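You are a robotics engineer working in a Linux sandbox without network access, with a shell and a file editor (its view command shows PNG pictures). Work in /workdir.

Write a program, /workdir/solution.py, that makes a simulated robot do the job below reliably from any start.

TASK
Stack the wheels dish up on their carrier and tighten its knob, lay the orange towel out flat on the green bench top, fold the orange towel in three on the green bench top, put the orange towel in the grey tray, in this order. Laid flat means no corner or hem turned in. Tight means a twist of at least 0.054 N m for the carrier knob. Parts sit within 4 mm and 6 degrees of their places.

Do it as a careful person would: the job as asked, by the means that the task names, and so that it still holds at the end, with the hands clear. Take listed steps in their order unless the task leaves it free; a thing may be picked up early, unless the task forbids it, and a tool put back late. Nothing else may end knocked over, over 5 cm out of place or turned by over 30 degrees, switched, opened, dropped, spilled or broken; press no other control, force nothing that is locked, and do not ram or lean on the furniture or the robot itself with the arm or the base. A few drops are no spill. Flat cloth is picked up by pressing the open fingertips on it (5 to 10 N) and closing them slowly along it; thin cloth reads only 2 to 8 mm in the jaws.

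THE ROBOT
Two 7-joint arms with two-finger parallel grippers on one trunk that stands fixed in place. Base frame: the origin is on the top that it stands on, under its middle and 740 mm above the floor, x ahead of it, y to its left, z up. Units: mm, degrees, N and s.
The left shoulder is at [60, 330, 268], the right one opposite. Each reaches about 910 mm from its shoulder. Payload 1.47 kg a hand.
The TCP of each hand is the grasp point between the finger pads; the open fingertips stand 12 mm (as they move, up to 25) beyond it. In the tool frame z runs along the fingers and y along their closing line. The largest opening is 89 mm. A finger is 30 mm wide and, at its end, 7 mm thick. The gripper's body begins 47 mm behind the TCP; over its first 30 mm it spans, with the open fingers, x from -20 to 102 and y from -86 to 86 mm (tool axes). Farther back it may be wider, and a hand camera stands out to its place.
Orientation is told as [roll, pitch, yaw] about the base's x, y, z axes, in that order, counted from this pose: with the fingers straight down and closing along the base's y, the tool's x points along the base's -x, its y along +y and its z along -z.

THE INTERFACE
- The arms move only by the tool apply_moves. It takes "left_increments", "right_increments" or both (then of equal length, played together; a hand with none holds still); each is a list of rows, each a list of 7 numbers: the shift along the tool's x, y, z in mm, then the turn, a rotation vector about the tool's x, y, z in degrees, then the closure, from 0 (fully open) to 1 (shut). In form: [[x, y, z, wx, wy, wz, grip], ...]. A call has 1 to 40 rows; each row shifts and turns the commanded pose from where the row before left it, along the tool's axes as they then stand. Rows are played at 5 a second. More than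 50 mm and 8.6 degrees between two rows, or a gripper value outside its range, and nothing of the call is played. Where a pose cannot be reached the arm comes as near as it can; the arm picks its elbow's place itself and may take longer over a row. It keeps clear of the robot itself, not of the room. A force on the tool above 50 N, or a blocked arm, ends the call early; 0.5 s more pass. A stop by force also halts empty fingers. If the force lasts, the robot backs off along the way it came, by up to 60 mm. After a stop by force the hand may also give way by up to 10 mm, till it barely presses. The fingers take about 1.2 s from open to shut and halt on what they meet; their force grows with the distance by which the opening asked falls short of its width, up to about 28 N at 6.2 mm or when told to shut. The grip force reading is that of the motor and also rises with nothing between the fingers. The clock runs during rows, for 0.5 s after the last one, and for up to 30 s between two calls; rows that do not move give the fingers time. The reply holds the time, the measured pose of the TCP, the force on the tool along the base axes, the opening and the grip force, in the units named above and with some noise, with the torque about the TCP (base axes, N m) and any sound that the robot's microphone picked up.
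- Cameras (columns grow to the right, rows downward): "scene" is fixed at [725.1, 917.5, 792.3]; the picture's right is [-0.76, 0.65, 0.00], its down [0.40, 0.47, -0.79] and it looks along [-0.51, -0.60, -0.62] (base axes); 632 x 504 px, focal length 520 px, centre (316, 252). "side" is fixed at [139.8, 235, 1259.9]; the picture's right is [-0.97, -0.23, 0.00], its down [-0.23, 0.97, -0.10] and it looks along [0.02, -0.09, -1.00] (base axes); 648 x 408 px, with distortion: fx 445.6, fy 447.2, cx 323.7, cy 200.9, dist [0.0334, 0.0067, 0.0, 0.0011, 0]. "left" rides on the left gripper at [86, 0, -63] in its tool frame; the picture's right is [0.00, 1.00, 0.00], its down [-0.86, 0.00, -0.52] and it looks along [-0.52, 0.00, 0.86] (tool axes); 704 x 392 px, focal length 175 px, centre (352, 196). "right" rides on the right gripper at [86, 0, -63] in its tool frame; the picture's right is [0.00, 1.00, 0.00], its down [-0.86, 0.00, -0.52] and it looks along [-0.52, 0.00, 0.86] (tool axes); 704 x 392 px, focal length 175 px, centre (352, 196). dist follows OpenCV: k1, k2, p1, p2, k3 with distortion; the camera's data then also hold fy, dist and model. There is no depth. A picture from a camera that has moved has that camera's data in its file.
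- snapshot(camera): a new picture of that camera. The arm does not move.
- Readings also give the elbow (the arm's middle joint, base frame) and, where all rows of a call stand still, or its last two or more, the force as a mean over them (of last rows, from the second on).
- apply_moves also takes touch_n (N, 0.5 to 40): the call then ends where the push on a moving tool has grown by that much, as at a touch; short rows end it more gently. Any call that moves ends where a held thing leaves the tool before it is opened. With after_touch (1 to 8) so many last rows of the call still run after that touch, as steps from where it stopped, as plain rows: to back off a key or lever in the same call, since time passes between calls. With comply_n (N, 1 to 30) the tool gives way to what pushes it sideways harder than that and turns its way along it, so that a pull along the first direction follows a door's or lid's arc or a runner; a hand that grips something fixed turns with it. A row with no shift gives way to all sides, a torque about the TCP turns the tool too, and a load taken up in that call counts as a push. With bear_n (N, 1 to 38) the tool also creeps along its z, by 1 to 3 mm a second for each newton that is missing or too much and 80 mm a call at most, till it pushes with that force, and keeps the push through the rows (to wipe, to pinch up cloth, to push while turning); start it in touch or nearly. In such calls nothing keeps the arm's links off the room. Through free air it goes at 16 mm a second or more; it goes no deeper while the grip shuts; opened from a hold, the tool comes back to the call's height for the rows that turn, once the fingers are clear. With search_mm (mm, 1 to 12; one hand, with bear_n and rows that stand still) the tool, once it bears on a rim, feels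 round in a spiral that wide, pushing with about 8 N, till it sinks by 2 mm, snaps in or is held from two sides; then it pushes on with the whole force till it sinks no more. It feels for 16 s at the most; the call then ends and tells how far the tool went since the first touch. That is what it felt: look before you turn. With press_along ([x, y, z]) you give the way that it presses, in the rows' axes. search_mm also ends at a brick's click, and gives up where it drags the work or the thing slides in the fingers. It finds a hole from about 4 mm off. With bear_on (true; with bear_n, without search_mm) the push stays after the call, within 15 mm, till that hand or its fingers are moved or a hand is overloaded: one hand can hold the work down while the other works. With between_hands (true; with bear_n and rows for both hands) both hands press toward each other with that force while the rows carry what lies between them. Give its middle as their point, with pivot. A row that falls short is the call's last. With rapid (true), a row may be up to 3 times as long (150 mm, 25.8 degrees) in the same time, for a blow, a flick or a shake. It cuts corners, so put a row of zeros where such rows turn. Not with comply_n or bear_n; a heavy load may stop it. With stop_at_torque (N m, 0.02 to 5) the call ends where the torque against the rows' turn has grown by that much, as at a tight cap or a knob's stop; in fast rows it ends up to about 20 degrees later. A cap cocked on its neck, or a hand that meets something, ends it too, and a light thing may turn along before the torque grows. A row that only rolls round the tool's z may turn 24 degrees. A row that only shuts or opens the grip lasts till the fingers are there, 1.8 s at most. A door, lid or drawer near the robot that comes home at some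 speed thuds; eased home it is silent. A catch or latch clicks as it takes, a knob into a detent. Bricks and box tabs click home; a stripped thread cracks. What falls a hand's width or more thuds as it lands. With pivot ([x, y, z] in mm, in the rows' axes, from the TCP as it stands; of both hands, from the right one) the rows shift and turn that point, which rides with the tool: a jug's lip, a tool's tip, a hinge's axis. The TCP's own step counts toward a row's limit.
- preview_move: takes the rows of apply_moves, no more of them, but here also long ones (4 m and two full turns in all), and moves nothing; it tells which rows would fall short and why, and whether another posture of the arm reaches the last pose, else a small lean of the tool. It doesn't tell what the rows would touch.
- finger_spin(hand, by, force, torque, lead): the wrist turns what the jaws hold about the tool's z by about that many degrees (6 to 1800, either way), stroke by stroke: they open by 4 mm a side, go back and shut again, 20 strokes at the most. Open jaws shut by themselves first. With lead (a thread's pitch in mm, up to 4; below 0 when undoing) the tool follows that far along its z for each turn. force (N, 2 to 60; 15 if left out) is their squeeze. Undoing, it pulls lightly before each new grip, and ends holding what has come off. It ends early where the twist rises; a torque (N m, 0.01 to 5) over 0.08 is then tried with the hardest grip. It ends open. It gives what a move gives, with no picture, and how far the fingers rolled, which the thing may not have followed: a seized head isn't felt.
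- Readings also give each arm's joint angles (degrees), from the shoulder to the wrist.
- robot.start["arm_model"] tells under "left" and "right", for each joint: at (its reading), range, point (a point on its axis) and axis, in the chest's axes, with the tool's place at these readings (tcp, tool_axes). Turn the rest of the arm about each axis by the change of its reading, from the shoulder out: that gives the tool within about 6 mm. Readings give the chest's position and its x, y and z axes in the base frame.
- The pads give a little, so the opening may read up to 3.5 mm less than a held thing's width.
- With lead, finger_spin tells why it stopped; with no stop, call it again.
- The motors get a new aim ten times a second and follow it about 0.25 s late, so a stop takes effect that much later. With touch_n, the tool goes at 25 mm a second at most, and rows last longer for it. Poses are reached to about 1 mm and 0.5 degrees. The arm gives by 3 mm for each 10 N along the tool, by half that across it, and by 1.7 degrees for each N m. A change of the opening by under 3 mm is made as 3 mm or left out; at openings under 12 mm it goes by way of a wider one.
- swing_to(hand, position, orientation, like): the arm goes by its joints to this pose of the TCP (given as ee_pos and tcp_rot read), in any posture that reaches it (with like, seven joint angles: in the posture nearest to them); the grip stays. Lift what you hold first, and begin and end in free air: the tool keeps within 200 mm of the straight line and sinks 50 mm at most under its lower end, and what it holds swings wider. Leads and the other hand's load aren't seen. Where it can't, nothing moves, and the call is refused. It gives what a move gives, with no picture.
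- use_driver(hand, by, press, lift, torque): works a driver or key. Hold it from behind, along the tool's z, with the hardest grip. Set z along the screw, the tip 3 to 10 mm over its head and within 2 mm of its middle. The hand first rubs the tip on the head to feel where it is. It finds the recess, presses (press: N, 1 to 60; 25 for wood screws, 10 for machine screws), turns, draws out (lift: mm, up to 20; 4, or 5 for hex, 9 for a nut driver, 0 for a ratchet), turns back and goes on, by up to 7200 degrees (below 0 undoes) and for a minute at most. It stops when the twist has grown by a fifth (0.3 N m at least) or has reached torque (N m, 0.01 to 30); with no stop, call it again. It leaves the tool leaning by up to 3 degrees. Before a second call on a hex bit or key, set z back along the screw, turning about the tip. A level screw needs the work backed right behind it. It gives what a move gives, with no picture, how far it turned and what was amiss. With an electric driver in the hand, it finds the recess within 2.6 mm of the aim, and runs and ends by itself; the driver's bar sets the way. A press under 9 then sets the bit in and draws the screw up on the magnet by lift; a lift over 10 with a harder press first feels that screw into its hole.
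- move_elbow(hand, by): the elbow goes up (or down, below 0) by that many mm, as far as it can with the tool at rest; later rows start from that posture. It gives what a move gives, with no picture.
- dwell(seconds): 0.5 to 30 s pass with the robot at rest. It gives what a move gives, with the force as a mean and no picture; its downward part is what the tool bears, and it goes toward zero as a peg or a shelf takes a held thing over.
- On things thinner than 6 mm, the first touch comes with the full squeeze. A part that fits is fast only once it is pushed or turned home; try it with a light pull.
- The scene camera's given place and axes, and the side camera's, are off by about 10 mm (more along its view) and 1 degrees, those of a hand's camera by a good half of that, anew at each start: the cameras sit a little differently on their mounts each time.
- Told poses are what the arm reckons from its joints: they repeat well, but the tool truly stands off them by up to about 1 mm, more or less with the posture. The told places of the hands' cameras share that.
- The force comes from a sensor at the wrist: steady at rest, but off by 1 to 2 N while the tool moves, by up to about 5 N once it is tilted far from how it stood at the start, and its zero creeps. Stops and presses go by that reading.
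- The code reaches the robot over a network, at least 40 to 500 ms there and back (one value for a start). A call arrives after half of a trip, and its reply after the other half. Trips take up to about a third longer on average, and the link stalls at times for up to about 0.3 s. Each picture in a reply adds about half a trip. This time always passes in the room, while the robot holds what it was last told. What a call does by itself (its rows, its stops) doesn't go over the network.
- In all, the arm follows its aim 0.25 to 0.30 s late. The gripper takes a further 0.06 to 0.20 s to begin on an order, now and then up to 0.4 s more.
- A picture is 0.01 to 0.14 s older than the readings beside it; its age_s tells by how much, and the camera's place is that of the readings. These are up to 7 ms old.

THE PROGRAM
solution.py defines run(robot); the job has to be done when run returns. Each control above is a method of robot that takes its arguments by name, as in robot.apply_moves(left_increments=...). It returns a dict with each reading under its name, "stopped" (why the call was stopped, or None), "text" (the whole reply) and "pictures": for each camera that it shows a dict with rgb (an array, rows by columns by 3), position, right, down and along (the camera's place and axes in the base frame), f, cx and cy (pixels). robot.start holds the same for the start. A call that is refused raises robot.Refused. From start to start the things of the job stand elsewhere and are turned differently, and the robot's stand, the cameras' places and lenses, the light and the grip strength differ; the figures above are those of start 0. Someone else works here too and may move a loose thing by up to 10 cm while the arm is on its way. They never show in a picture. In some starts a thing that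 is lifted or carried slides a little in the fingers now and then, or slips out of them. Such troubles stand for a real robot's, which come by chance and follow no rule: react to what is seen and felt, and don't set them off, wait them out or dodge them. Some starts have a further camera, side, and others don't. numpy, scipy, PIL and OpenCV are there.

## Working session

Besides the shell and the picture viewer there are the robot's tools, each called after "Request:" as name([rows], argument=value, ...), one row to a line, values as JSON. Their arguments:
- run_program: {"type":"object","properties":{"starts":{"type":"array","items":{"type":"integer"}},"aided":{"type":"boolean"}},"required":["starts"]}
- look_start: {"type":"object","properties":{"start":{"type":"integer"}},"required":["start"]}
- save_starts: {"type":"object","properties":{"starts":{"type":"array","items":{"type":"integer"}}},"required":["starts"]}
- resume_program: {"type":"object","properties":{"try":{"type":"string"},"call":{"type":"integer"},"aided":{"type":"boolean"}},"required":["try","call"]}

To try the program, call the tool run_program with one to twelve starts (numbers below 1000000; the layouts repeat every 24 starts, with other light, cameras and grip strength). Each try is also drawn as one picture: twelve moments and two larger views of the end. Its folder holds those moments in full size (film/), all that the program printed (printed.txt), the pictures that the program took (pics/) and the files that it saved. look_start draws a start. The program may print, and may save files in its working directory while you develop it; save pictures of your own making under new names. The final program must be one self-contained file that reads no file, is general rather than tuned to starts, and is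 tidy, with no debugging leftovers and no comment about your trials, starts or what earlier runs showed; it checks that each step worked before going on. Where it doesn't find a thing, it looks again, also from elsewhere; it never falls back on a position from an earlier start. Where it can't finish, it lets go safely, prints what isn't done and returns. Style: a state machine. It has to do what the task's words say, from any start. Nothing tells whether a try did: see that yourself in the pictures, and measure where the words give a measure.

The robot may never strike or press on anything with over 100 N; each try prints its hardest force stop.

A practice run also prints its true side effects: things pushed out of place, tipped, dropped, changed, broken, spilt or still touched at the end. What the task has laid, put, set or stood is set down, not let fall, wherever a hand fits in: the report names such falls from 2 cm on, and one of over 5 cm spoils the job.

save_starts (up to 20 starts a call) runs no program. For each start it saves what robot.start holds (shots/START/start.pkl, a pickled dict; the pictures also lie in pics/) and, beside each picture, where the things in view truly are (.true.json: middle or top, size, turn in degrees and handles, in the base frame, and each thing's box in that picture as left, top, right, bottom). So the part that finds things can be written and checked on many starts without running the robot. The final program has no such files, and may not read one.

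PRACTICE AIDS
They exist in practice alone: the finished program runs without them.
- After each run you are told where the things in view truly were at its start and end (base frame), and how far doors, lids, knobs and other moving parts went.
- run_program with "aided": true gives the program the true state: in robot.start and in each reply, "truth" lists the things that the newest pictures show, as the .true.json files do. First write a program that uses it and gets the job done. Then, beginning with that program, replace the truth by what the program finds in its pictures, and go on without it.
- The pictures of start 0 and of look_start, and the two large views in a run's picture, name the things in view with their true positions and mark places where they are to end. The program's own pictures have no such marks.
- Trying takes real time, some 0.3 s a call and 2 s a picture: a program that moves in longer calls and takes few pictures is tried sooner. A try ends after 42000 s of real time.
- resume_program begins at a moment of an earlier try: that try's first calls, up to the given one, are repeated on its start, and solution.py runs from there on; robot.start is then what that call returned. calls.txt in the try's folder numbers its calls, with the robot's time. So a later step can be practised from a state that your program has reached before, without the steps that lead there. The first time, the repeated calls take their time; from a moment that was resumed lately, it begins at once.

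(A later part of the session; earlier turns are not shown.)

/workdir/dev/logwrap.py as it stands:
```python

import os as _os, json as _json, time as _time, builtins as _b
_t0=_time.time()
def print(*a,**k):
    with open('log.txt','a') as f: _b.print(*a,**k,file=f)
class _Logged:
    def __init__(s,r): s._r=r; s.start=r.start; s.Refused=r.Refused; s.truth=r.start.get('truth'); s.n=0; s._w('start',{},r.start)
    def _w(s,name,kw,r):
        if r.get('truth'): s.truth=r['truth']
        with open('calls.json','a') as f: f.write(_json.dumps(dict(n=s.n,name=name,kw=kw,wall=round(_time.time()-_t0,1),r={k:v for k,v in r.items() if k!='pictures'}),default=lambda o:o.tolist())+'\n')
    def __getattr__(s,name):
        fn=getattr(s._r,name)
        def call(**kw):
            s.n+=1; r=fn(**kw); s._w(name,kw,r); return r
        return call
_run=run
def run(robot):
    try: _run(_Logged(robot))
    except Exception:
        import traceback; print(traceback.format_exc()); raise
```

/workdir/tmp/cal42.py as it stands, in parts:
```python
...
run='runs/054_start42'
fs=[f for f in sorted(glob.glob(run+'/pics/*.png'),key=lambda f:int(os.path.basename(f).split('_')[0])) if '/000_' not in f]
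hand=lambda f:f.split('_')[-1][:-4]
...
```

```bash
cd /workdir && grep '^X' runs/055_start*/log.txt | cut -c1-220 | head -80
```

```text
runs/055_start192/log.txt:X foot right [([359.8, 208.8], 0.97, -1.2)]
runs/055_start192/log.txt:X foot right [([359.0, 208.0], 0.98, -1.5)]
runs/055_start192/log.txt:X foot right [([360.1, 208.9], 0.98, -1.4)]
runs/055_start192/log.txt:X foot right [([359.9, 207.6], 0.96, -1.3)]
runs/055_start192/log.txt:X right before [-0.3  1.3  2.1 -0.4  0.   0. ] after [ 0.3  1.9  2.9 -0.4 -0.  -0. ] 11 5
runs/055_start192/log.txt:X err (array([1.3, 0.4]), -1.4) (array([0.8, 0.1]), -1.4)
runs/055_start192/log.txt:X err (array([0.3, 1. ]), -0.8) (array([0.8, 0.6]), -0.9)
runs/055_start192/log.txt:X err (array([ 0.4, -0.4]), -1.5) (array([ 0.6, -0.1]), -1.6)
runs/055_start200/log.txt:X foot right [([385.1, 269.7], 1.0, -1.3)]
runs/055_start200/log.txt:X foot right [([384.8, 269.6], 0.97, -1.6)]
runs/055_start200/log.txt:X foot right [([385.5, 270.2], 1.0, -1.4)]
runs/055_start200/log.txt:X foot right [([385.4, 269.2], 0.98, -1.7)]
runs/055_start200/log.txt:X right before [ 1.9  3.1 10.2  0.2 -0.3 -0.2] after [ 1.8  3.4 10.7  0.3 -0.3 -0.2] 13 5
runs/055_start200/log.txt:X err (array([1. , 0.9]), -1.6) (array([0.8, 0.7]), -1.6)
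runs/055_start200/log.txt:X err (array([0.1, 0.5]), -1.3) (array([0.3, 0.3]), -1.3)
runs/055_start200/log.txt:X err (array([ 0. , -0.1]), -1.8) (array([ 0.2, -0.1]), -1.8)
runs/055_start210/log.txt:X foot right [([250.4, 304.3], 1.0, -1.1)]
runs/055_start210/log.txt:X foot right [([249.5, 304.6], 0.97, -1.5)]
runs/055_start210/log.txt:X foot right [([250.3, 304.8], 0.97, -1.6)]
runs/055_start210/log.txt:X foot right [([250.0, 303.8], 0.97, -2.1)]
runs/055_start210/log.txt:X right before [ 2.4 -5.6 -1.   0.3 -0.2 -0.2] after [ 2.4 -4.4  1.8  0.6 -0.2 -0.2] 11 5
runs/055_start210/log.txt:X err (array([-0.3, -1.8]), -1.6) (array([-0.6, -2.1]), -1.9)
runs/055_start210/log.txt:X err (array([-0.1, -1.5]), -0.9) (array([ 0.2, -2.2]), -1.2)
runs/055_start210/log.txt:X err (array([-0.6, -1.6]), -1.7) (array([-0.8, -2.6]), -2.2)
runs/055_start240/log.txt:X foot right [([356.9, 258.4], 0.98, -1.1)]
runs/055_start240/log.txt:X foot right [([356.5, 258.0], 0.94, -1.6)]
runs/055_start240/log.txt:X foot right [([357.4, 258.7], 0.94, -1.3)]
runs/055_start240/log.txt:X foot right [([357.7, 257.9], 0.98, -1.6)]
runs/055_start240/log.txt:X right before [-5.7 -2.2  4.4 -0.1 -0.4 -0.1] after [-5.3 -1.5  4.7  0.  -0.4 -0.1] 11 5
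runs/055_start240/log.txt:X err (array([ 1.1, -0.4]), -1.5) (array([ 0.7, -0.6]), -1.5)
runs/055_start240/log.txt:X err (array([ 0.4, -0.7]), -1.0) (array([ 0.7, -0.9]), -1.0)
runs/055_start240/log.txt:X err (array([ 0.2, -1.3]), -1.7) (array([ 0.4, -1. ]), -1.7)
runs/055_start248/log.txt:X foot right [([384.0, 269.3], 1.0, -1.0)]
runs/055_start248/log.txt:X foot right [([383.4, 269.0], 0.98, -1.3)]
runs/055_start248/log.txt:X foot right [([384.6, 269.3], 1.0, -1.1)]
runs/055_start248/log.txt:X foot right [([384.0, 267.9], 0.98, -1.4)]
runs/055_start248/log.txt:X right before [ 4.8  6.4  9.9  0.1  0.2 -0. ] after [ 4.4  6.7 10.8  0.2  0.2  0. ] 13 5
runs/055_start248/log.txt:X err (array([-0.5, -0.4]), -1.2) (array([-0.8, -0.7]), -1.4)
runs/055_start248/log.txt:X err (array([-1.3, -0.4]), -0.9) (array([-1. , -0.9]), -1.0)
runs/055_start248/log.txt:X err (array([-1.5, -0.3]), -1.3) (array([-1.3, -0.5]), -1.5)
runs/055_start306/log.txt:X foot right [([250.8, 308.7], 1.0, 0.1)]
runs/055_start306/log.txt:X foot right [([248.7, 307.6], 0.97, 0.2)]
runs/055_start306/log.txt:X foot right [([251.6, 305.5], 0.97, -1.4)]
runs/055_start306/log.txt:X foot right [([251.3, 304.8], 0.98, -1.8)]
runs/055_start306/log.txt:X right before [-0.4 -0.7 -0.2 -0.2 -0.4 -0.2] after [-0.9 -1.9  9.8 -0.2 -0.4 -0.2] 11 5
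runs/055_start306/log.txt:X err (array([2.4, 1.1]), -0.1) (array([ 1.1, -1.1]), -1.6)
runs/055_start306/log.txt:X err (array([-1.7,  2.2]), 0.3) (array([ 0.3, -1.1]), -1.0)
runs/055_start306/log.txt:X err (array([1. , 0.8]), -0.2) (array([ 0.6, -2.3]), -2.0)
runs/055_start330/log.txt:X foot right [([250.1, 310.4], 1.0, 0.9)]
runs/055_start330/log.txt:X foot right [([247.7, 308.6], 0.97, 1.1)]
runs/055_start330/log.txt:X foot right [([250.6, 306.2], 0.96, -1.5)]
runs/055_start330/log.txt:X foot right [([250.0, 305.5], 0.98, -1.6)]
runs/055_start330/log.txt:X right before [-2.7  2.3  0.7  0.1 -0.3 -0.1] after [-2.6  0.5 14.8  0.1 -0.3 -0.1] 11 5
runs/055_start330/log.txt:X err (array([1.1, 3.1]), 0.8) (array([-0.5, -0.3]), -1.5)
runs/055_start330/log.txt:X err (array([-2.9,  3.4]), 1.0) (array([-0.2, -0.7]), -1.0)
runs/055_start330/log.txt:X err (array([0.5, 4.4]), 1.1) (array([-0.6,  0.1]), -1.7)
runs/055_start42/log.txt:X foot right [([251.7, 303.7], 0.99, -2.0)]
runs/055_start42/log.txt:X foot right [([250.9, 303.8], 0.97, -2.1)]
runs/055_start42/log.txt:X foot right [([251.8, 304.1], 0.97, -2.0)]
runs/055_start42/log.txt:X foot right [([251.6, 302.6], 0.98, -2.7)]
runs/055_start42/log.txt:X right before [ 3.2 -2.7 -0.5  0.2  0.3  0.1] after [ 3.1 -1.9  2.8  0.5  0.3  0.1] 10 4
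runs/055_start42/log.txt:X err (array([ 0.4, -2.9]), -2.3) (array([-0.1, -3.3]), -2.4)
runs/055_start42/log.txt:X err (array([ 1.9, -2.4]), -1.8) (array([ 2.2, -3.2]), -2.0)
runs/055_start42/log.txt:X err (array([-0.3, -2.9]), -2.7) (array([-0.4, -3.7]), -2.9)
```

```bash
cd /workdir && cat dev/x16.py && cat dev/build.sh && diff -r tmp/src_B src
```

```text
_learn=HandEye.learn; _before={}
def _l(self,hand,view,fits,level=HUB_HEIGHT):
    if level!=HUB_HEIGHT: _before.setdefault(hand,self.mount[hand].copy()); print('X foot',hand,[(f.centre.round(1).tolist(),round(float(f.share),2),round(float(f.grown),1)) for f in fits])
    return _learn(self,hand,view,fits,level)
HandEye.learn=_l
def _run(robot):
    job=Job(robot); cell=job.cell; cell.survey(); H=cell.hand_eye
    for h in _before:
        print('X',h,'before',_before[h].round(1),'after',H.mount[h].round(1),len(H.sightings[h]),len(H.marks[h]))
        for z,roll,by in((205,-60,(0,-60)),(245,60,(40,-40)),(170,140,(-30,-80))):
            cell.go({h:upright_over(h,within_reach(h,cell.carrier+by,330.,620.),z,roll)}); r=robot.snapshot(camera=h)
            T=[np.array(t['centre'][:2]) for t in r['truth'] if t['name']=='wheel carrier']
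            if T: print('X err',*[((f.centre-T[0]).round(1),round(float(f.grown),1)) for m in(_before[h],H.mount[h]) for f in [fit_foot(View(r['pictures'][h],m),T[0])]])
#!/bin/bash
# build.sh dev|final
cd /workdir
if [ "$1" = final ]; then cat src/[a-z]_*.py | grep -v '"DEV\|# DEV' > solution.py; else cat src/[a-z]_*.py dev/logwrap.py dev/states.py $2 > solution.py; fi
python3 -m py_compile solution.py && wc -l solution.py
diff -r tmp/src_B/b_vision.py src/b_vision.py
282a283,289
> def knob_sits_on(view, carrier):
>     """Whether a patch of the knob's colour and size shows about where the top of the full stack is."""
>     mask, top = view.knob_mask(), STACK_TOP + KNOB_HEIGHT
>     return any(ring_share(view, mask, place, 11.0, top) > 0.85 and ring_share(view, mask, place, 26.0, top) < 0.5
>                for place in level_grid(carrier - 15.0, carrier + 16.0, 3.0, top).reshape(-1, 3)[:, :2])
> 
> 
437c444
<     """Works out how the hand cameras really sit, from hubs seen from several poses."""
---
>     """Works out how the hand cameras really sit, from round things seen from several poses."""
449c456
<     def learn(self, hand, view, fits):
---
>     def learn(self, hand, view, fits, level=HUB_HEIGHT):
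459,460c466,467
<             pixel = view.project(at_height(fit.centre, HUB_HEIGHT))
<             self.sightings[hand].append((index, *told_place(view.picture), pixel))
---
>             pixel = view.project(at_height(fit.centre, level))
>             self.sightings[hand].append((index, level, *told_place(view.picture), pixel))
465c472
<         index, positions, axes, pixels = (np.array(column) for column in zip(*self.sightings[hand]))
---
>         index, levels, positions, axes, pixels = (np.array(column) for column in zip(*self.sightings[hand]))
469,470c476,477
<             hubs = np.column_stack([unknowns[6:].reshape(-1, 2)[index], np.full(len(index), HUB_HEIGHT)])
<             local = ((hubs - places)[:, None] @ turns)[:, 0]
---
>             marks = np.column_stack([unknowns[6:].reshape(-1, 2)[index], levels])
>             local = ((marks - places)[:, None] @ turns)[:, 0]
diff -r tmp/src_B/c_cell.py src/c_cell.py
208a209
>         """Learn how the hand's camera sits from the wheels, and from the carrier's foot if they are too far off."""
210a212,214
>         if self.carrier is not None and not self.hand_eye.is_known(hand):
>             for view in self.look_round(hand, self.carrier):
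>                 self.hand_eye.learn(hand, view, find_carriers(view, self.bench)[:1], FOOT_HEIGHT / 2)
diff -r tmp/src_B/d_wheels.py src/d_wheels.py
83c83
<         self.knob_is_on = self.knob_is_tight = False
---
>         self.knob_is_tight = False
231,233c231
<         self.knob_is_on = any(ring_share(view, view.knob_mask(), cell.carrier, 10.0, STACK_TOP + KNOB_HEIGHT + rise) > 0.7
<                               for rise in (0.0, 8.0)) and cell.stacked == WHEEL_COUNT
<         if self.knob_is_on:
---
>         if cell.stacked == WHEEL_COUNT and knob_sits_on(view, cell.carrier):
```

```bash
cd /workdir && dev/build.sh final && cp solution.py tmp/final_C.py && rm -rf tmp/src_C && cp -r src tmp/src_C && awk 'length>130' solution.py | wc -l && (python3 -m pyflakes solution.py 2>&1 | head) ; cat dev/traypics.py; ls runs/054_start50 runs/054_start50/film; ls runs/054_start50/pics | tail -4
```

```text
2539 solution.py
0
python3.13: No module named pyflakes
"""traypics.py RUN...: the CHECK_TRAY pictures, in plan, way of laying to the right (tmp/a.png)"""
import sys; sys.path.insert(0,'/workdir/dev')
from devlib import *
m=load(); ims=[]
for run in sorted(sum((glob.glob('/workdir/runs/%s*'%r) for r in sys.argv[1:]),[])):
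    if not os.path.exists(run+'/states.pkl'): continue
    SH=shots(run)
    for s in states(run):
        if s['state']!='CHECK_TRAY': continue
        sc=s['towel']['clasp'][2]; way=(sc.get('ways_tried') or s['towel']['ways_tried'])[1][-1][1]; tw=m.SCOOPS[(s['towel']['scoops'][1]-1)%5][0]
        f,cam,last,tr,n=[x for x in SH if x[4]>s['n']][0]; mt=dict((a[1],b[1]) for a,b in s['cell']['hand_eye'][2]['mount'][2]); v=m.View(pic(f),np.array(mt[cam]))
        c=np.array(s['cell']['towel'][1]); g=m.level_grid((-185,-115),(185,115),1.0,0)[::-1]; P=np.concatenate([c+m.turned(g[...,:2],way),np.full(g.shape[:2]+(1,),10.)],-1)
        im=np.dstack([v.sample(ch,P,0) for ch in cv2.split(cv2.imread(f))]); im=np.clip(im,0,255).astype(np.uint8).copy()
        for t in tr or []:
            if t['name']=='orange towel':
                for j,q in enumerate(t['own_corners']): u=m.turned(np.array(q[:2])-c,-way); cv2.putText(im,'%d:%d'%(j,q[2]),(int(u[0]+185)-3,int(115-u[1])+3),0,.35,(255,255,255))
        cv2.putText(im,f"{run[-12:].replace('start','')} #{n} tw{tw:.0f} s{sc['side'][1]:.0f}",(4,12),0,.45,(0,0,0)); ims.append(im)
cv2.imwrite('/workdir/tmp/a.png',grid(ims,4))
runs/054_start50:
calls.txt
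film
film.png
pics
printed.txt
solution.py

runs/054_start50/film:
00_0s.png
01_30s.png
02_54s.png
03_78s.png
04_102s.png
05_136s.png
06_170s.png
07_217s.png
08_278s.png
09_352s.png
10_445s.png
11_546s.png
319_right.json
319_right.png
324_right.json
324_right.png
```

```bash
cd /workdir && sed -n 1,420p solution.py
```

```text
"""Stack the wheels on their carrier and tighten its knob, then lay the towel out flat, fold it
in three and put it in the tray.

Units are mm, degrees and N, in the base frame. A pose is [x, y, z, heading, lean_x, lean_y]: the
TCP, the compass direction of the hand's camera side, and how far the wrist leans along x and y.
"""
import math
from collections import Counter, namedtuple
from enum import Enum, auto
from itertools import product

import cv2
import numpy as np
from scipy.optimize import least_squares
from scipy.spatial.transform import Rotation

# The robot.
HANDS = ("left", "right")
OTHER = {"left": "right", "right": "left"}
SIDE = {"left": 1.0, "right": -1.0}
SHOULDER = {"left": np.array([60.0, 330.0, 268.0]), "right": np.array([60.0, -330.0, 268.0])}
UPPER_ARM, FOREARM, WRIST_OFFSET, HAND_LENGTH = 297.7, 351.2, 76.0, 247.0
SHOULDER_HOUSING = 88.0  # how far its middle stands out to the inner side of the arm
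WRIST_SPAN = (142.0, 638.0)  # least and greatest distance from the shoulder to the wrist
ROLL_LIMIT = 165.0
ELBOW_SWING_LIMIT = 120.0  # sideways from its highest place
WOUND_UP = 80.0  # twist of the upper arm beyond which raising the elbow no longer undoes it
ELBOW_BACK_LIMIT = -100.0  # there is a wall behind the robot
OPEN = 88.9
CAMERA = (92.0, 0.0, -72.0)  # middle of a hand camera's housing, in the tool frame

# The things.
WHEEL_COUNT, WHEEL_RADIUS, WHEEL_HEIGHT = 4, 28.0, 26.0
HUB_RADIUS, HUB_HEIGHT = 22.5, 25.5
KNOB_RADIUS, KNOB_HEIGHT, KNOB_NECK, THREAD_PITCH = 14.5, 18.0, 5.0, 1.25
FOOT_RADIUS, FOOT_HEIGHT, ROD_TOP = 45.0, 14.0, 127.0
STACK_TOP = FOOT_HEIGHT + WHEEL_COUNT * WHEEL_HEIGHT
TOWEL_LENGTH, TOWEL_WIDTH = 356.0, 254.0
TRAY_LENGTH, TRAY_WIDTH, TRAY_HEIGHT, TRAY_FLOOR = 330.0, 200.0, 25.0, 4.0


class Setback(Exception):
    """A step went wrong in a way that is worth another attempt."""


class NoWay(Setback):
    """No clear way was found for an arm, and nothing has moved."""


# ---------------------------------------------------------------------------------- geometry

def wrap(angle, period=360.0):
    return (angle + period / 2) % period - period / 2


def length(vector):
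    return np.linalg.norm(vector, axis=-1)


def unit(vector):
    return vector / np.maximum(length(vector), 1e-9)[..., None]


def compass(angle):
    return np.stack([np.cos(np.radians(angle)), np.sin(np.radians(angle))], axis=-1)


def bearing(vector):
    return np.degrees(np.arctan2(vector[..., 1], vector[..., 0]))


def turned(points, angle):
    return np.asarray(points) @ np.array([compass(angle), compass(angle + 90)])


def azimuth(hand, point):
    return bearing(point[..., :2] - SHOULDER[hand][:2])


def at_height(point, z):
    return np.array([point[0], point[1], z], float)


def shifted(pose, shift):
    """The pose moved by an (x, y) or (x, y, z) shift."""
    moved = np.array(pose, float)
    moved[..., :len(shift)] += shift
    return moved


def raised(pose, by):
    return shifted(pose, (0.0, 0.0, by))


def backed_off(pose, by):
    """The pose(s) drawn back along the fingers."""
    return np.concatenate([point_on(pose, (0.0, 0.0, -by)), pose[..., 3:]], axis=-1)


def axes_of(pose):
    """The tool's axes, as columns, for one pose or an array of them."""
    flat = np.reshape(pose, (-1, 6))
    cos, sin = compass(flat[:, 3]).T
    zero = np.zeros(len(flat))
    upright = np.stack([cos, sin, zero, sin, -cos, zero, zero, zero, zero - 1], -1).reshape(-1, 3, 3)
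    lean = Rotation.from_rotvec(np.stack([-flat[:, 5], flat[:, 4], zero], -1), degrees=True)
    return (lean.as_matrix() @ upright).reshape(np.shape(pose)[:-1] + (3, 3))


def pose_of(position, axes):
    up = -axes[:, 2]
    lean = unit(up[:2]) * math.degrees(math.atan2(length(up[:2]), up[2]))
    side = Rotation.from_rotvec([lean[1], -lean[0], 0.0], degrees=True).apply(axes[:, 0])
    return np.array([*position, bearing(side), *lean])


def pose_holding(point, offset, heading, lean=(0.0, 0.0)):
    """The pose(s) at which the tool-frame point `offset` lies at `point`."""
    shape = np.broadcast_shapes(np.shape(point)[:-1], np.shape(heading), np.shape(lean)[:-1])
    pose = np.zeros(shape + (6,))
    pose[..., 3], pose[..., 4:] = heading, lean
    pose[..., :3] = point - point_on(pose, offset)
    return pose


def point_on(pose, offset):
    """Where the tool-frame point `offset` lies at this pose."""
    return pose[..., :3] + (axes_of(pose) @ np.asarray(offset, float)[..., None])[..., 0]


def tip_length(opening):
    """How far the fingertips stand beyond the TCP; they swing out on 55 mm links."""
    return math.sqrt(55.0 ** 2 - (opening / 2 - 9.0) ** 2) - 30.0


def resampled(path, count):
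    """`count` evenly numbered points along a sequence of poses or points."""
    path = np.asarray(path, float)
    where = np.linspace(0, len(path) - 1, count)
    return np.stack([np.interp(where, np.arange(len(path)), column) for column in path.T], -1)


# --------------------------------------------------------------------------- room for the arms

class Block(namedtuple("Block", "centre radius top half angle", defaults=((0.0, 0.0), 0.0))):
    """An upright obstacle: a rectangle with the given half sides, grown by a radius."""

    def gap(self, points):
        """Distance in plan from the points to the outline, negative inside."""
        along = compass(self.angle)
        x, y = points[..., 0] - self.centre[0], points[..., 1] - self.centre[1]
        u = np.abs(x * along[0] + y * along[1]) - self.half[0]
        v = np.abs(y * along[0] - x * along[1]) - self.half[1]
        return corner_distance(u, v) - self.radius

    def distance(self, points):
        return corner_distance(self.gap(points), points[..., 2] - self.top)


def corner_distance(u, v):
    return np.hypot(np.maximum(u, 0), np.maximum(v, 0)) + np.minimum(np.maximum(u, v), 0)


TRUNK = [Block((0.0, 0.0), 26.0, 1500.0), Block((0.0, 0.0), 48.0, 100.0),
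         Block((-12.0, 0.0), 4.0, 130.0, (78.0, 26.0))]
PEDESTALS = [Block(SHOULDER[hand][:2], radius, top) for hand in HANDS
             for radius, top in ((50.0, 320.0), (64.0, 12.0))]


def hand_balls(opening, load):
    """Balls [x, y, z, radius] in the tool frame that cover the hand, its camera and a round load."""
    y, z = opening / 2, tip_length(opening)
    balls = [(*CAMERA, 28), (58, 0, -103, 18), (-48, 0, -105, 30),
             (0, 0, -145, 48), (0, 0, -200, 48), (0, 0, -250, 50)] + ([(0, 0, 19, load)] if load else [])
    for s in (-1, 1):
        balls += [(8, s * (y + 4), z - 7, 7), (-8, s * (y + 4), z - 7, 7), (0, s * (y + 7), z - 30, 15),
                  (0, s * (y + 20), z - 58, 22), (0, s * 25, -85, 38)]
    return np.array(balls, float)


def posture(hand, pose, axes):
    """Wrist and elbow of the elbow-up posture, and the mm that it has to spare of reach and from the wall."""
    shoulder, tool_z = SHOULDER[hand], axes[..., 2]
    heel = pose[..., :3] - HAND_LENGTH * tool_z
    outward = unit((heel - shoulder) * [1, 1, 0])
    wrist = heel - WRIST_OFFSET * unit(outward - (outward * tool_z).sum(-1, keepdims=True) * tool_z)
    span, ahead = length(wrist - shoulder), ((wrist - shoulder) * outward).sum(-1)
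    bend = np.arccos(np.clip((UPPER_ARM ** 2 + span ** 2 - FOREARM ** 2) / (2 * UPPER_ARM * span), -1, 1))
    rise = (np.arctan2(wrist[..., 2] - shoulder[2], ahead) + bend)[..., None]
    elbow = shoulder + UPPER_ARM * (np.cos(rise) * outward + np.sin(rise) * [0, 0, 1])
    from_wall = wall_gap(elbow, SIDE[hand] * outward[..., 1])
    return wrist, elbow, np.minimum.reduce([span - WRIST_SPAN[0], WRIST_SPAN[1] - span, ahead - 110.0, from_wall - 5.0])


def wall_gap(elbow, facing):
    """Room between the wall and the elbow. The forearm's housing stands far out on one side of it, and the
    upper arm's less far on the other; `facing` is the cosine between the forearm's side and the wall's."""
    return elbow[..., 0] - np.maximum(30.0 * np.abs(facing), 85.0 * facing - 20.0) - ELBOW_BACK_LIMIT


class Body:
    """One arm as a set of balls, at a pose or an array of poses."""

    def __init__(self, hand, pose, opening, load=0.0, first_joint=None):
        self.hand, self.pose = hand, pose
        axes, balls = axes_of(pose), hand_balls(opening, load)
        wrist, elbow, self.spare = posture(hand, pose, axes)
        self.span = length(wrist - SHOULDER[hand])
        outer_side = SIDE[hand] * unit(np.cross([0, 0, 1], wrist - SHOULDER[hand]))
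        housing = -outer_side if first_joint is None else np.append(compass(-SIDE[hand] * (first_joint + 90.0)), 0.0)
        links = [wrist + 60.0 * outer_side, SHOULDER[hand] + SHOULDER_HOUSING * housing]
        links += [wrist + t * (elbow - wrist) for t in (0.0, 0.25, 0.5, 0.75, 1.0)]
        links += [elbow + t * (SHOULDER[hand] - elbow) for t in (0.3, 0.6, 1.0)]
        self.in_hand = len(balls)
        self.centres = np.concatenate([pose[..., None, :3] + balls[:, :3] @ np.swapaxes(axes, -1, -2),
                                       np.stack(links, -2)], -2)
        self.radii = np.concatenate([balls[:, 3], [55, 78, 58, 58, 58, 62, 68, 62, 62, 75]])

    def roll(self):
        """How far the last joint may be turned; a sideways lean turns it, the more so with an inward one."""
        ahead, lean = azimuth(self.hand, self.centres[..., 5, :]), self.pose[..., 4:]
        outward, sideways = (lean * compass(ahead)).sum(-1), (lean * compass(ahead + 90.0)).sum(-1)
        upright = self.pose[..., 3] - ahead
        return np.maximum(np.abs(upright), np.abs(upright - sideways * np.clip(1.0 - 0.05 * outward, 0.7, 2.5)))

    def room(self, blocks):
        """The least margin at each pose: of reach, of wrist roll and to the obstacles."""
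        count = self.in_hand
        hand, radii = self.centres[..., :count, :], self.radii[:count]
        margins = [self.spare, ROLL_LIMIT - self.roll(),
                   hand[..., 0, 2] - radii[0], (hand[..., 0] - radii).min(-1) - ELBOW_BACK_LIMIT + 50.0,
                   (length(hand - SHOULDER[self.hand]) - radii).min(-1) - 90.0]
        other_arm = Block(SHOULDER[OTHER[self.hand]][:2], 76.0, 600.0)
        margins += [(block.distance(self.centres) - self.radii).min(-1) for block in TRUNK]
        margins += [(block.distance(hand) - radii).min(-1) for block in [other_arm, *PEDESTALS, *blocks]]
        return np.minimum.reduce(margins)

    def gap_to(self, other):
        apart = length(self.centres[..., :, None, :] - other.centres[..., None, :, :])
        return (apart - self.radii[:, None] - other.radii).min((-1, -2))


def arc(hand, start, goal, bulge, delay):
    """Poses from start to goal that go round the shoulder rather than past it. A `delay` over 1 puts off the roll."""
    def polar(pose):
        angle = azimuth(hand, pose)
        return [angle, length(pose[:2] - SHOULDER[hand][:2]), pose[2], pose[3] - angle,
                pose[4:] @ compass(angle), pose[4:] @ compass(angle + 90)]

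    count = 2 + int(max(length(goal[:3] - start[:3]) / 55.0, length(goal[3:] - start[3:]) / 20.0, bulge / 20.0))
    angle, reach, z, roll, out, across = resampled([polar(start), polar(goal)], count).T
    part = np.linspace(0.0, 1.0, count)
    reach = reach + bulge * np.sin(math.pi * part)
    roll = roll[0] + (roll[-1] - roll[0]) * part / (part + delay * (1.0 - part))
    lean = compass(angle) * out[:, None] + compass(angle + 90) * across[:, None]
    return np.column_stack([SHOULDER[hand][:2] + compass(angle) * reach[:, None], z, angle + roll, lean])


def within_reach(hand, point, nearest, farthest):
    """The point, moved along the line from the shoulder until it lies at a fitting distance."""
    away = point[:2] - SHOULDER[hand][:2]
    return SHOULDER[hand][:2] + unit(away) * np.clip(length(away), nearest, farthest)


def routes(hand, start, goal):
    """Ways from start to goal, the shortest first."""
    for level in (0.0, 125.0, 205.0, 280.0):
        if 0.0 < level <= min(start[2], goal[2]):
            continue
        for nearest in (300.0, 0.0)[level == 0.0:]:
            first, last = (np.array([*within_reach(hand, pose, nearest, math.inf), level, *pose[3:]])
                           if pose[2] < level else pose for pose in (start, goal))
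            climb = resampled([start, first], 1 + math.ceil(length(first - start) / 55.0))
            sink = resampled([last, goal], 1 + math.ceil(length(last - goal) / 55.0))
            for delay, bulge in product((1.0, 5.0, 0.2), (0.0, 80.0, 160.0, -80.0)):
                yield np.concatenate([climb[:-1], arc(hand, first, last, bulge, delay), sink[1:]])


# ------------------------------------------------------------------------------------ motion

class Linkage:
    """Foresees how an arm's joints follow the tool, each step with the least change of angles."""

    def __init__(self, hand, model, chest):
        self.hand, self.rest, self.axes = hand, np.array(model["at"]), unit(np.array(model["axis"]))
        self.points = np.array(model["point"]) + chest
        self.tcp, self.tool_axes = np.array(model["tcp"]) + chest, np.array(model["tool_axes"]).T

    def frames(self, angles):
        """A point on each joint's axis, these axes, the TCP and the tool's axes."""
        turn, shift, points, axes = np.eye(3), np.zeros(3), [], []
        joints = Rotation.from_rotvec(self.axes * (angles - self.rest)[:, None], degrees=True).as_matrix()
        for point, axis, joint in zip(self.points, self.axes, joints):
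            points.append(turn @ point + shift)
            axes.append(turn @ axis)
            turn, shift = turn @ joint, shift + turn @ (point - joint @ point)
        return np.array(points), np.array(axes), turn @ self.tcp + shift, turn @ self.tool_axes

    def off_the_wall(self, angles):
        """The angles at which the tool stands as it does at these, but with the elbow swung some way forward."""
        angles = np.array(angles, float)
        for _ in range(12):
            points, axes, tcp, _ = self.frames(angles)
            idle = np.linalg.svd(np.vstack([np.cross(axes, tcp - points).T, axes.T]))[2][-1]
            angles += math.copysign(3.0, np.cross(axes[:3], points[3] - points[:3])[:, 0] @ idle[:3]) * idle
        return angles

    def clear_steps(self, angles, poses):
        """How many steps the arm can take along the poses: with its elbow at ease, and with it off the wall."""
        angles, gaps, asides, twists = np.array(angles, float), [], [], []
        for pose, goal in zip(poses, axes_of(poses)):
            for part in (0.34, 0.5, 1.0):
                points, axes, tcp, tool_axes = self.frames(angles)
                lack = np.concatenate([pose[:3] - tcp, Rotation.from_matrix(goal @ tool_axes.T).as_rotvec()])
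                rates = np.vstack([np.cross(axes, tcp - points).T, axes.T])
                angles += part * np.degrees(np.linalg.pinv(rates) @ lack).clip(-30.0, 30.0)
            points, axes = self.frames(angles)[:2]
            elbow, wrist = points[[3, 5], :2] - SHOULDER[self.hand][:2]
            gaps.append(wall_gap(points[3], -SIDE[self.hand] * axes[3, 0]))
            asides.append(abs(elbow @ turned(unit(wrist), 90.0)))
            twists.append(abs(angles[2]))
        gaps, asides, twists = np.array([gaps, asides, twists])
        cramped = (gaps < min(0.0, gaps[0] - 5.0)) | (asides > max(ELBOW_SWING_LIMIT, asides[0] + 40.0))
        if twists[0] < WOUND_UP < twists.max():
            cramped[1:] |= twists[1:] > 0.6 * WOUND_UP
        at_wall = gaps < np.minimum(np.where(np.arange(len(gaps)) > 1, -10.0, -28.0), gaps[0] - 2.0)
        return [np.append(barred, True).argmax() - 1 for barred in (cramped, at_wall)]


class Arms:
    """Moves the two arms by poses in the base frame and keeps their latest readings."""

    def __init__(self, robot):
        self.robot, self.reading = robot, robot.start
        self.linkage = {hand: Linkage(hand, robot.start["arm_model"][hand], robot.start["chest position"])
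                        for hand in HANDS}
        self.aim = {hand: self.pose(hand) for hand in HANDS}
        self.opening = {hand: self.width(hand) for hand in HANDS}
        self.was_hindered = False  # on the last way through free air; the next one is then felt out slowly

    def pose(self, hand):
        turn = Rotation.from_euler("xyz", self.reading[hand + "_tcp_rot"], degrees=True)
        pose = pose_of(self.reading[hand + "_ee_pos"], turn.as_matrix() * [-1, 1, -1])
        by_joint = azimuth(hand, pose) + SIDE[hand] * self.joints(hand)[6]
        pose[3] = by_joint + wrap(pose[3] - by_joint)
        return pose

    def joints(self, hand):
        return self.reading[hand + "_joint angles"]

    def width(self, hand):
        return float(np.clip(self.reading[hand + "_gripper_width"], 0.0, OPEN))

    def force(self, hand):
        return np.array(self.reading.get(hand + "_mean force", self.reading[hand + "_contact_force"]))

    def holds(self, hand):
        return self.opening[hand] == 0.0 and self.width(hand) > 1.15

    def body(self, hand):
        return Body(hand, self.aim[hand], self.width(hand), first_joint=self.joints(hand)[0])

    def note(self, reply, hands=()):
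        """Take in a reply. A hand that was stopped or fell short goes on from where it is."""
        self.reading = reply
        for hand in hands:
            pose = self.pose(hand)
            if reply["stopped"] or length(pose - self.aim[hand]) > 8.0:
                self.aim[hand] = pose
        return reply["stopped"]

    def take_over(self, reply, hand):
        """Go on from wherever a built-in skill has left the hand."""
        self.reading = reply
        self.aim[hand] = self.pose(hand)

    def rest(self, seconds):
        self.note(self.robot.dwell(seconds=seconds))

    def follow(self, paths, opening=None, step=40.0, turn=8.0, **options):
        """Lead each hand through its poses, in step with the other. Returns why it stopped, or None.

        `opening` and `step` (mm a row) are one value, or one for each pose.
        """
        count = len(next(iter(paths.values())))
        steps = np.broadcast_to(step, count)
        tracks = {hand: [np.append(self.aim[hand], self.opening[hand])] for hand in paths}
        for index in range(count):
            goals = {hand: np.append(path[index], self.opening[hand] if opening is None
                                     else np.broadcast_to(opening, count)[index]) for hand, path in paths.items()}
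            changes = [goals[hand] - tracks[hand][-1] for hand in paths]
            rows = max(max(length(c[:3]) / steps[index], length(c[3:6]) / turn) for c in changes)
            for hand, track in tracks.items():
                track.extend(resampled([track[-1], goals[hand]], max(1, math.ceil(rows - 1e-6)) + 1)[1:])
        return self.play({hand: np.array(track) for hand, track in tracks.items()}, options)

    def play(self, tracks, options):
        """Send the tracks in calls of up to 40 rows. An elbow that would stray too far is raised, or else swung forward."""
        first, last, lifted, swung = 0, len(next(iter(tracks.values()))) - 1, set(), set()
        while first < last:
            clear = {hand: self.linkage[hand].clear_steps(self.joints(hand), track[first:first + 41, :6])
                     for hand, track in tracks.items()}
            cramped = min(clear, key=clear.get)
            end = first + clear[cramped][0]
            if (cramped, first) in lifted:
                end = max(end, first + min(4, *(steps[1] for steps in clear.values())))
                if end == first and (cramped, first) in swung:
                    return "there is no room for the elbow"
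                if end == first:
                    swung.add((cramped, first))
                    self.swing(cramped, self.aim[cramped], self.linkage[cramped].off_the_wall(self.joints(cramped)))
                    continue
            if end > first:
                rows = {hand + "_increments": self.rows(track[first:end + 1]) for hand, track in tracks.items()}
                reply = self.robot.apply_moves(**rows, **options)
                for hand, track in tracks.items():
                    self.aim[hand], self.opening[hand] = track[end, :6].copy(), track[end, 6]
                if self.note(reply, tracks):
                    return reply["stopped"]
                if any(length(self.aim[hand][:3] - track[end, :3]) > 35.0 for hand, track in tracks.items()):
```

```bash
cd /workdir && cat > dev/endpics.py <<'EOF'
"""endpics.py RUN [starts]: the last hand-camera picture of each try (tmp/a.png)"""
import sys,glob,cv2,numpy as np
ims=[]
for run in sorted(glob.glob('/workdir/runs/%s_start*'%sys.argv[1]),key=lambda r:int(r.split('start')[-1])):
    s=run.split('start')[-1]
    if sys.argv[2:] and s not in sys.argv[2:]: continue
    f=sorted([p for p in glob.glob(run+'/pics/*.png') if p.endswith(('left.png','right.png'))],key=lambda p:int(p.split('/')[-1].split('_')[0]))[-1]
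    im=cv2.imread(f)[0:330,130:574].copy(); cv2.putText(im,s+' '+f.split('/')[-1],(4,16),0,.55,(255,255,255),2); ims.append(im)
while len(ims)%4: ims.append(np.zeros_like(ims[0]))
cv2.imwrite('/workdir/tmp/a.png',np.vstack([np.hstack(ims[i:i+4]) for i in range(0,len(ims),4)]))
EOF
python3 dev/endpics.py 054
```

```text
(no output)
```

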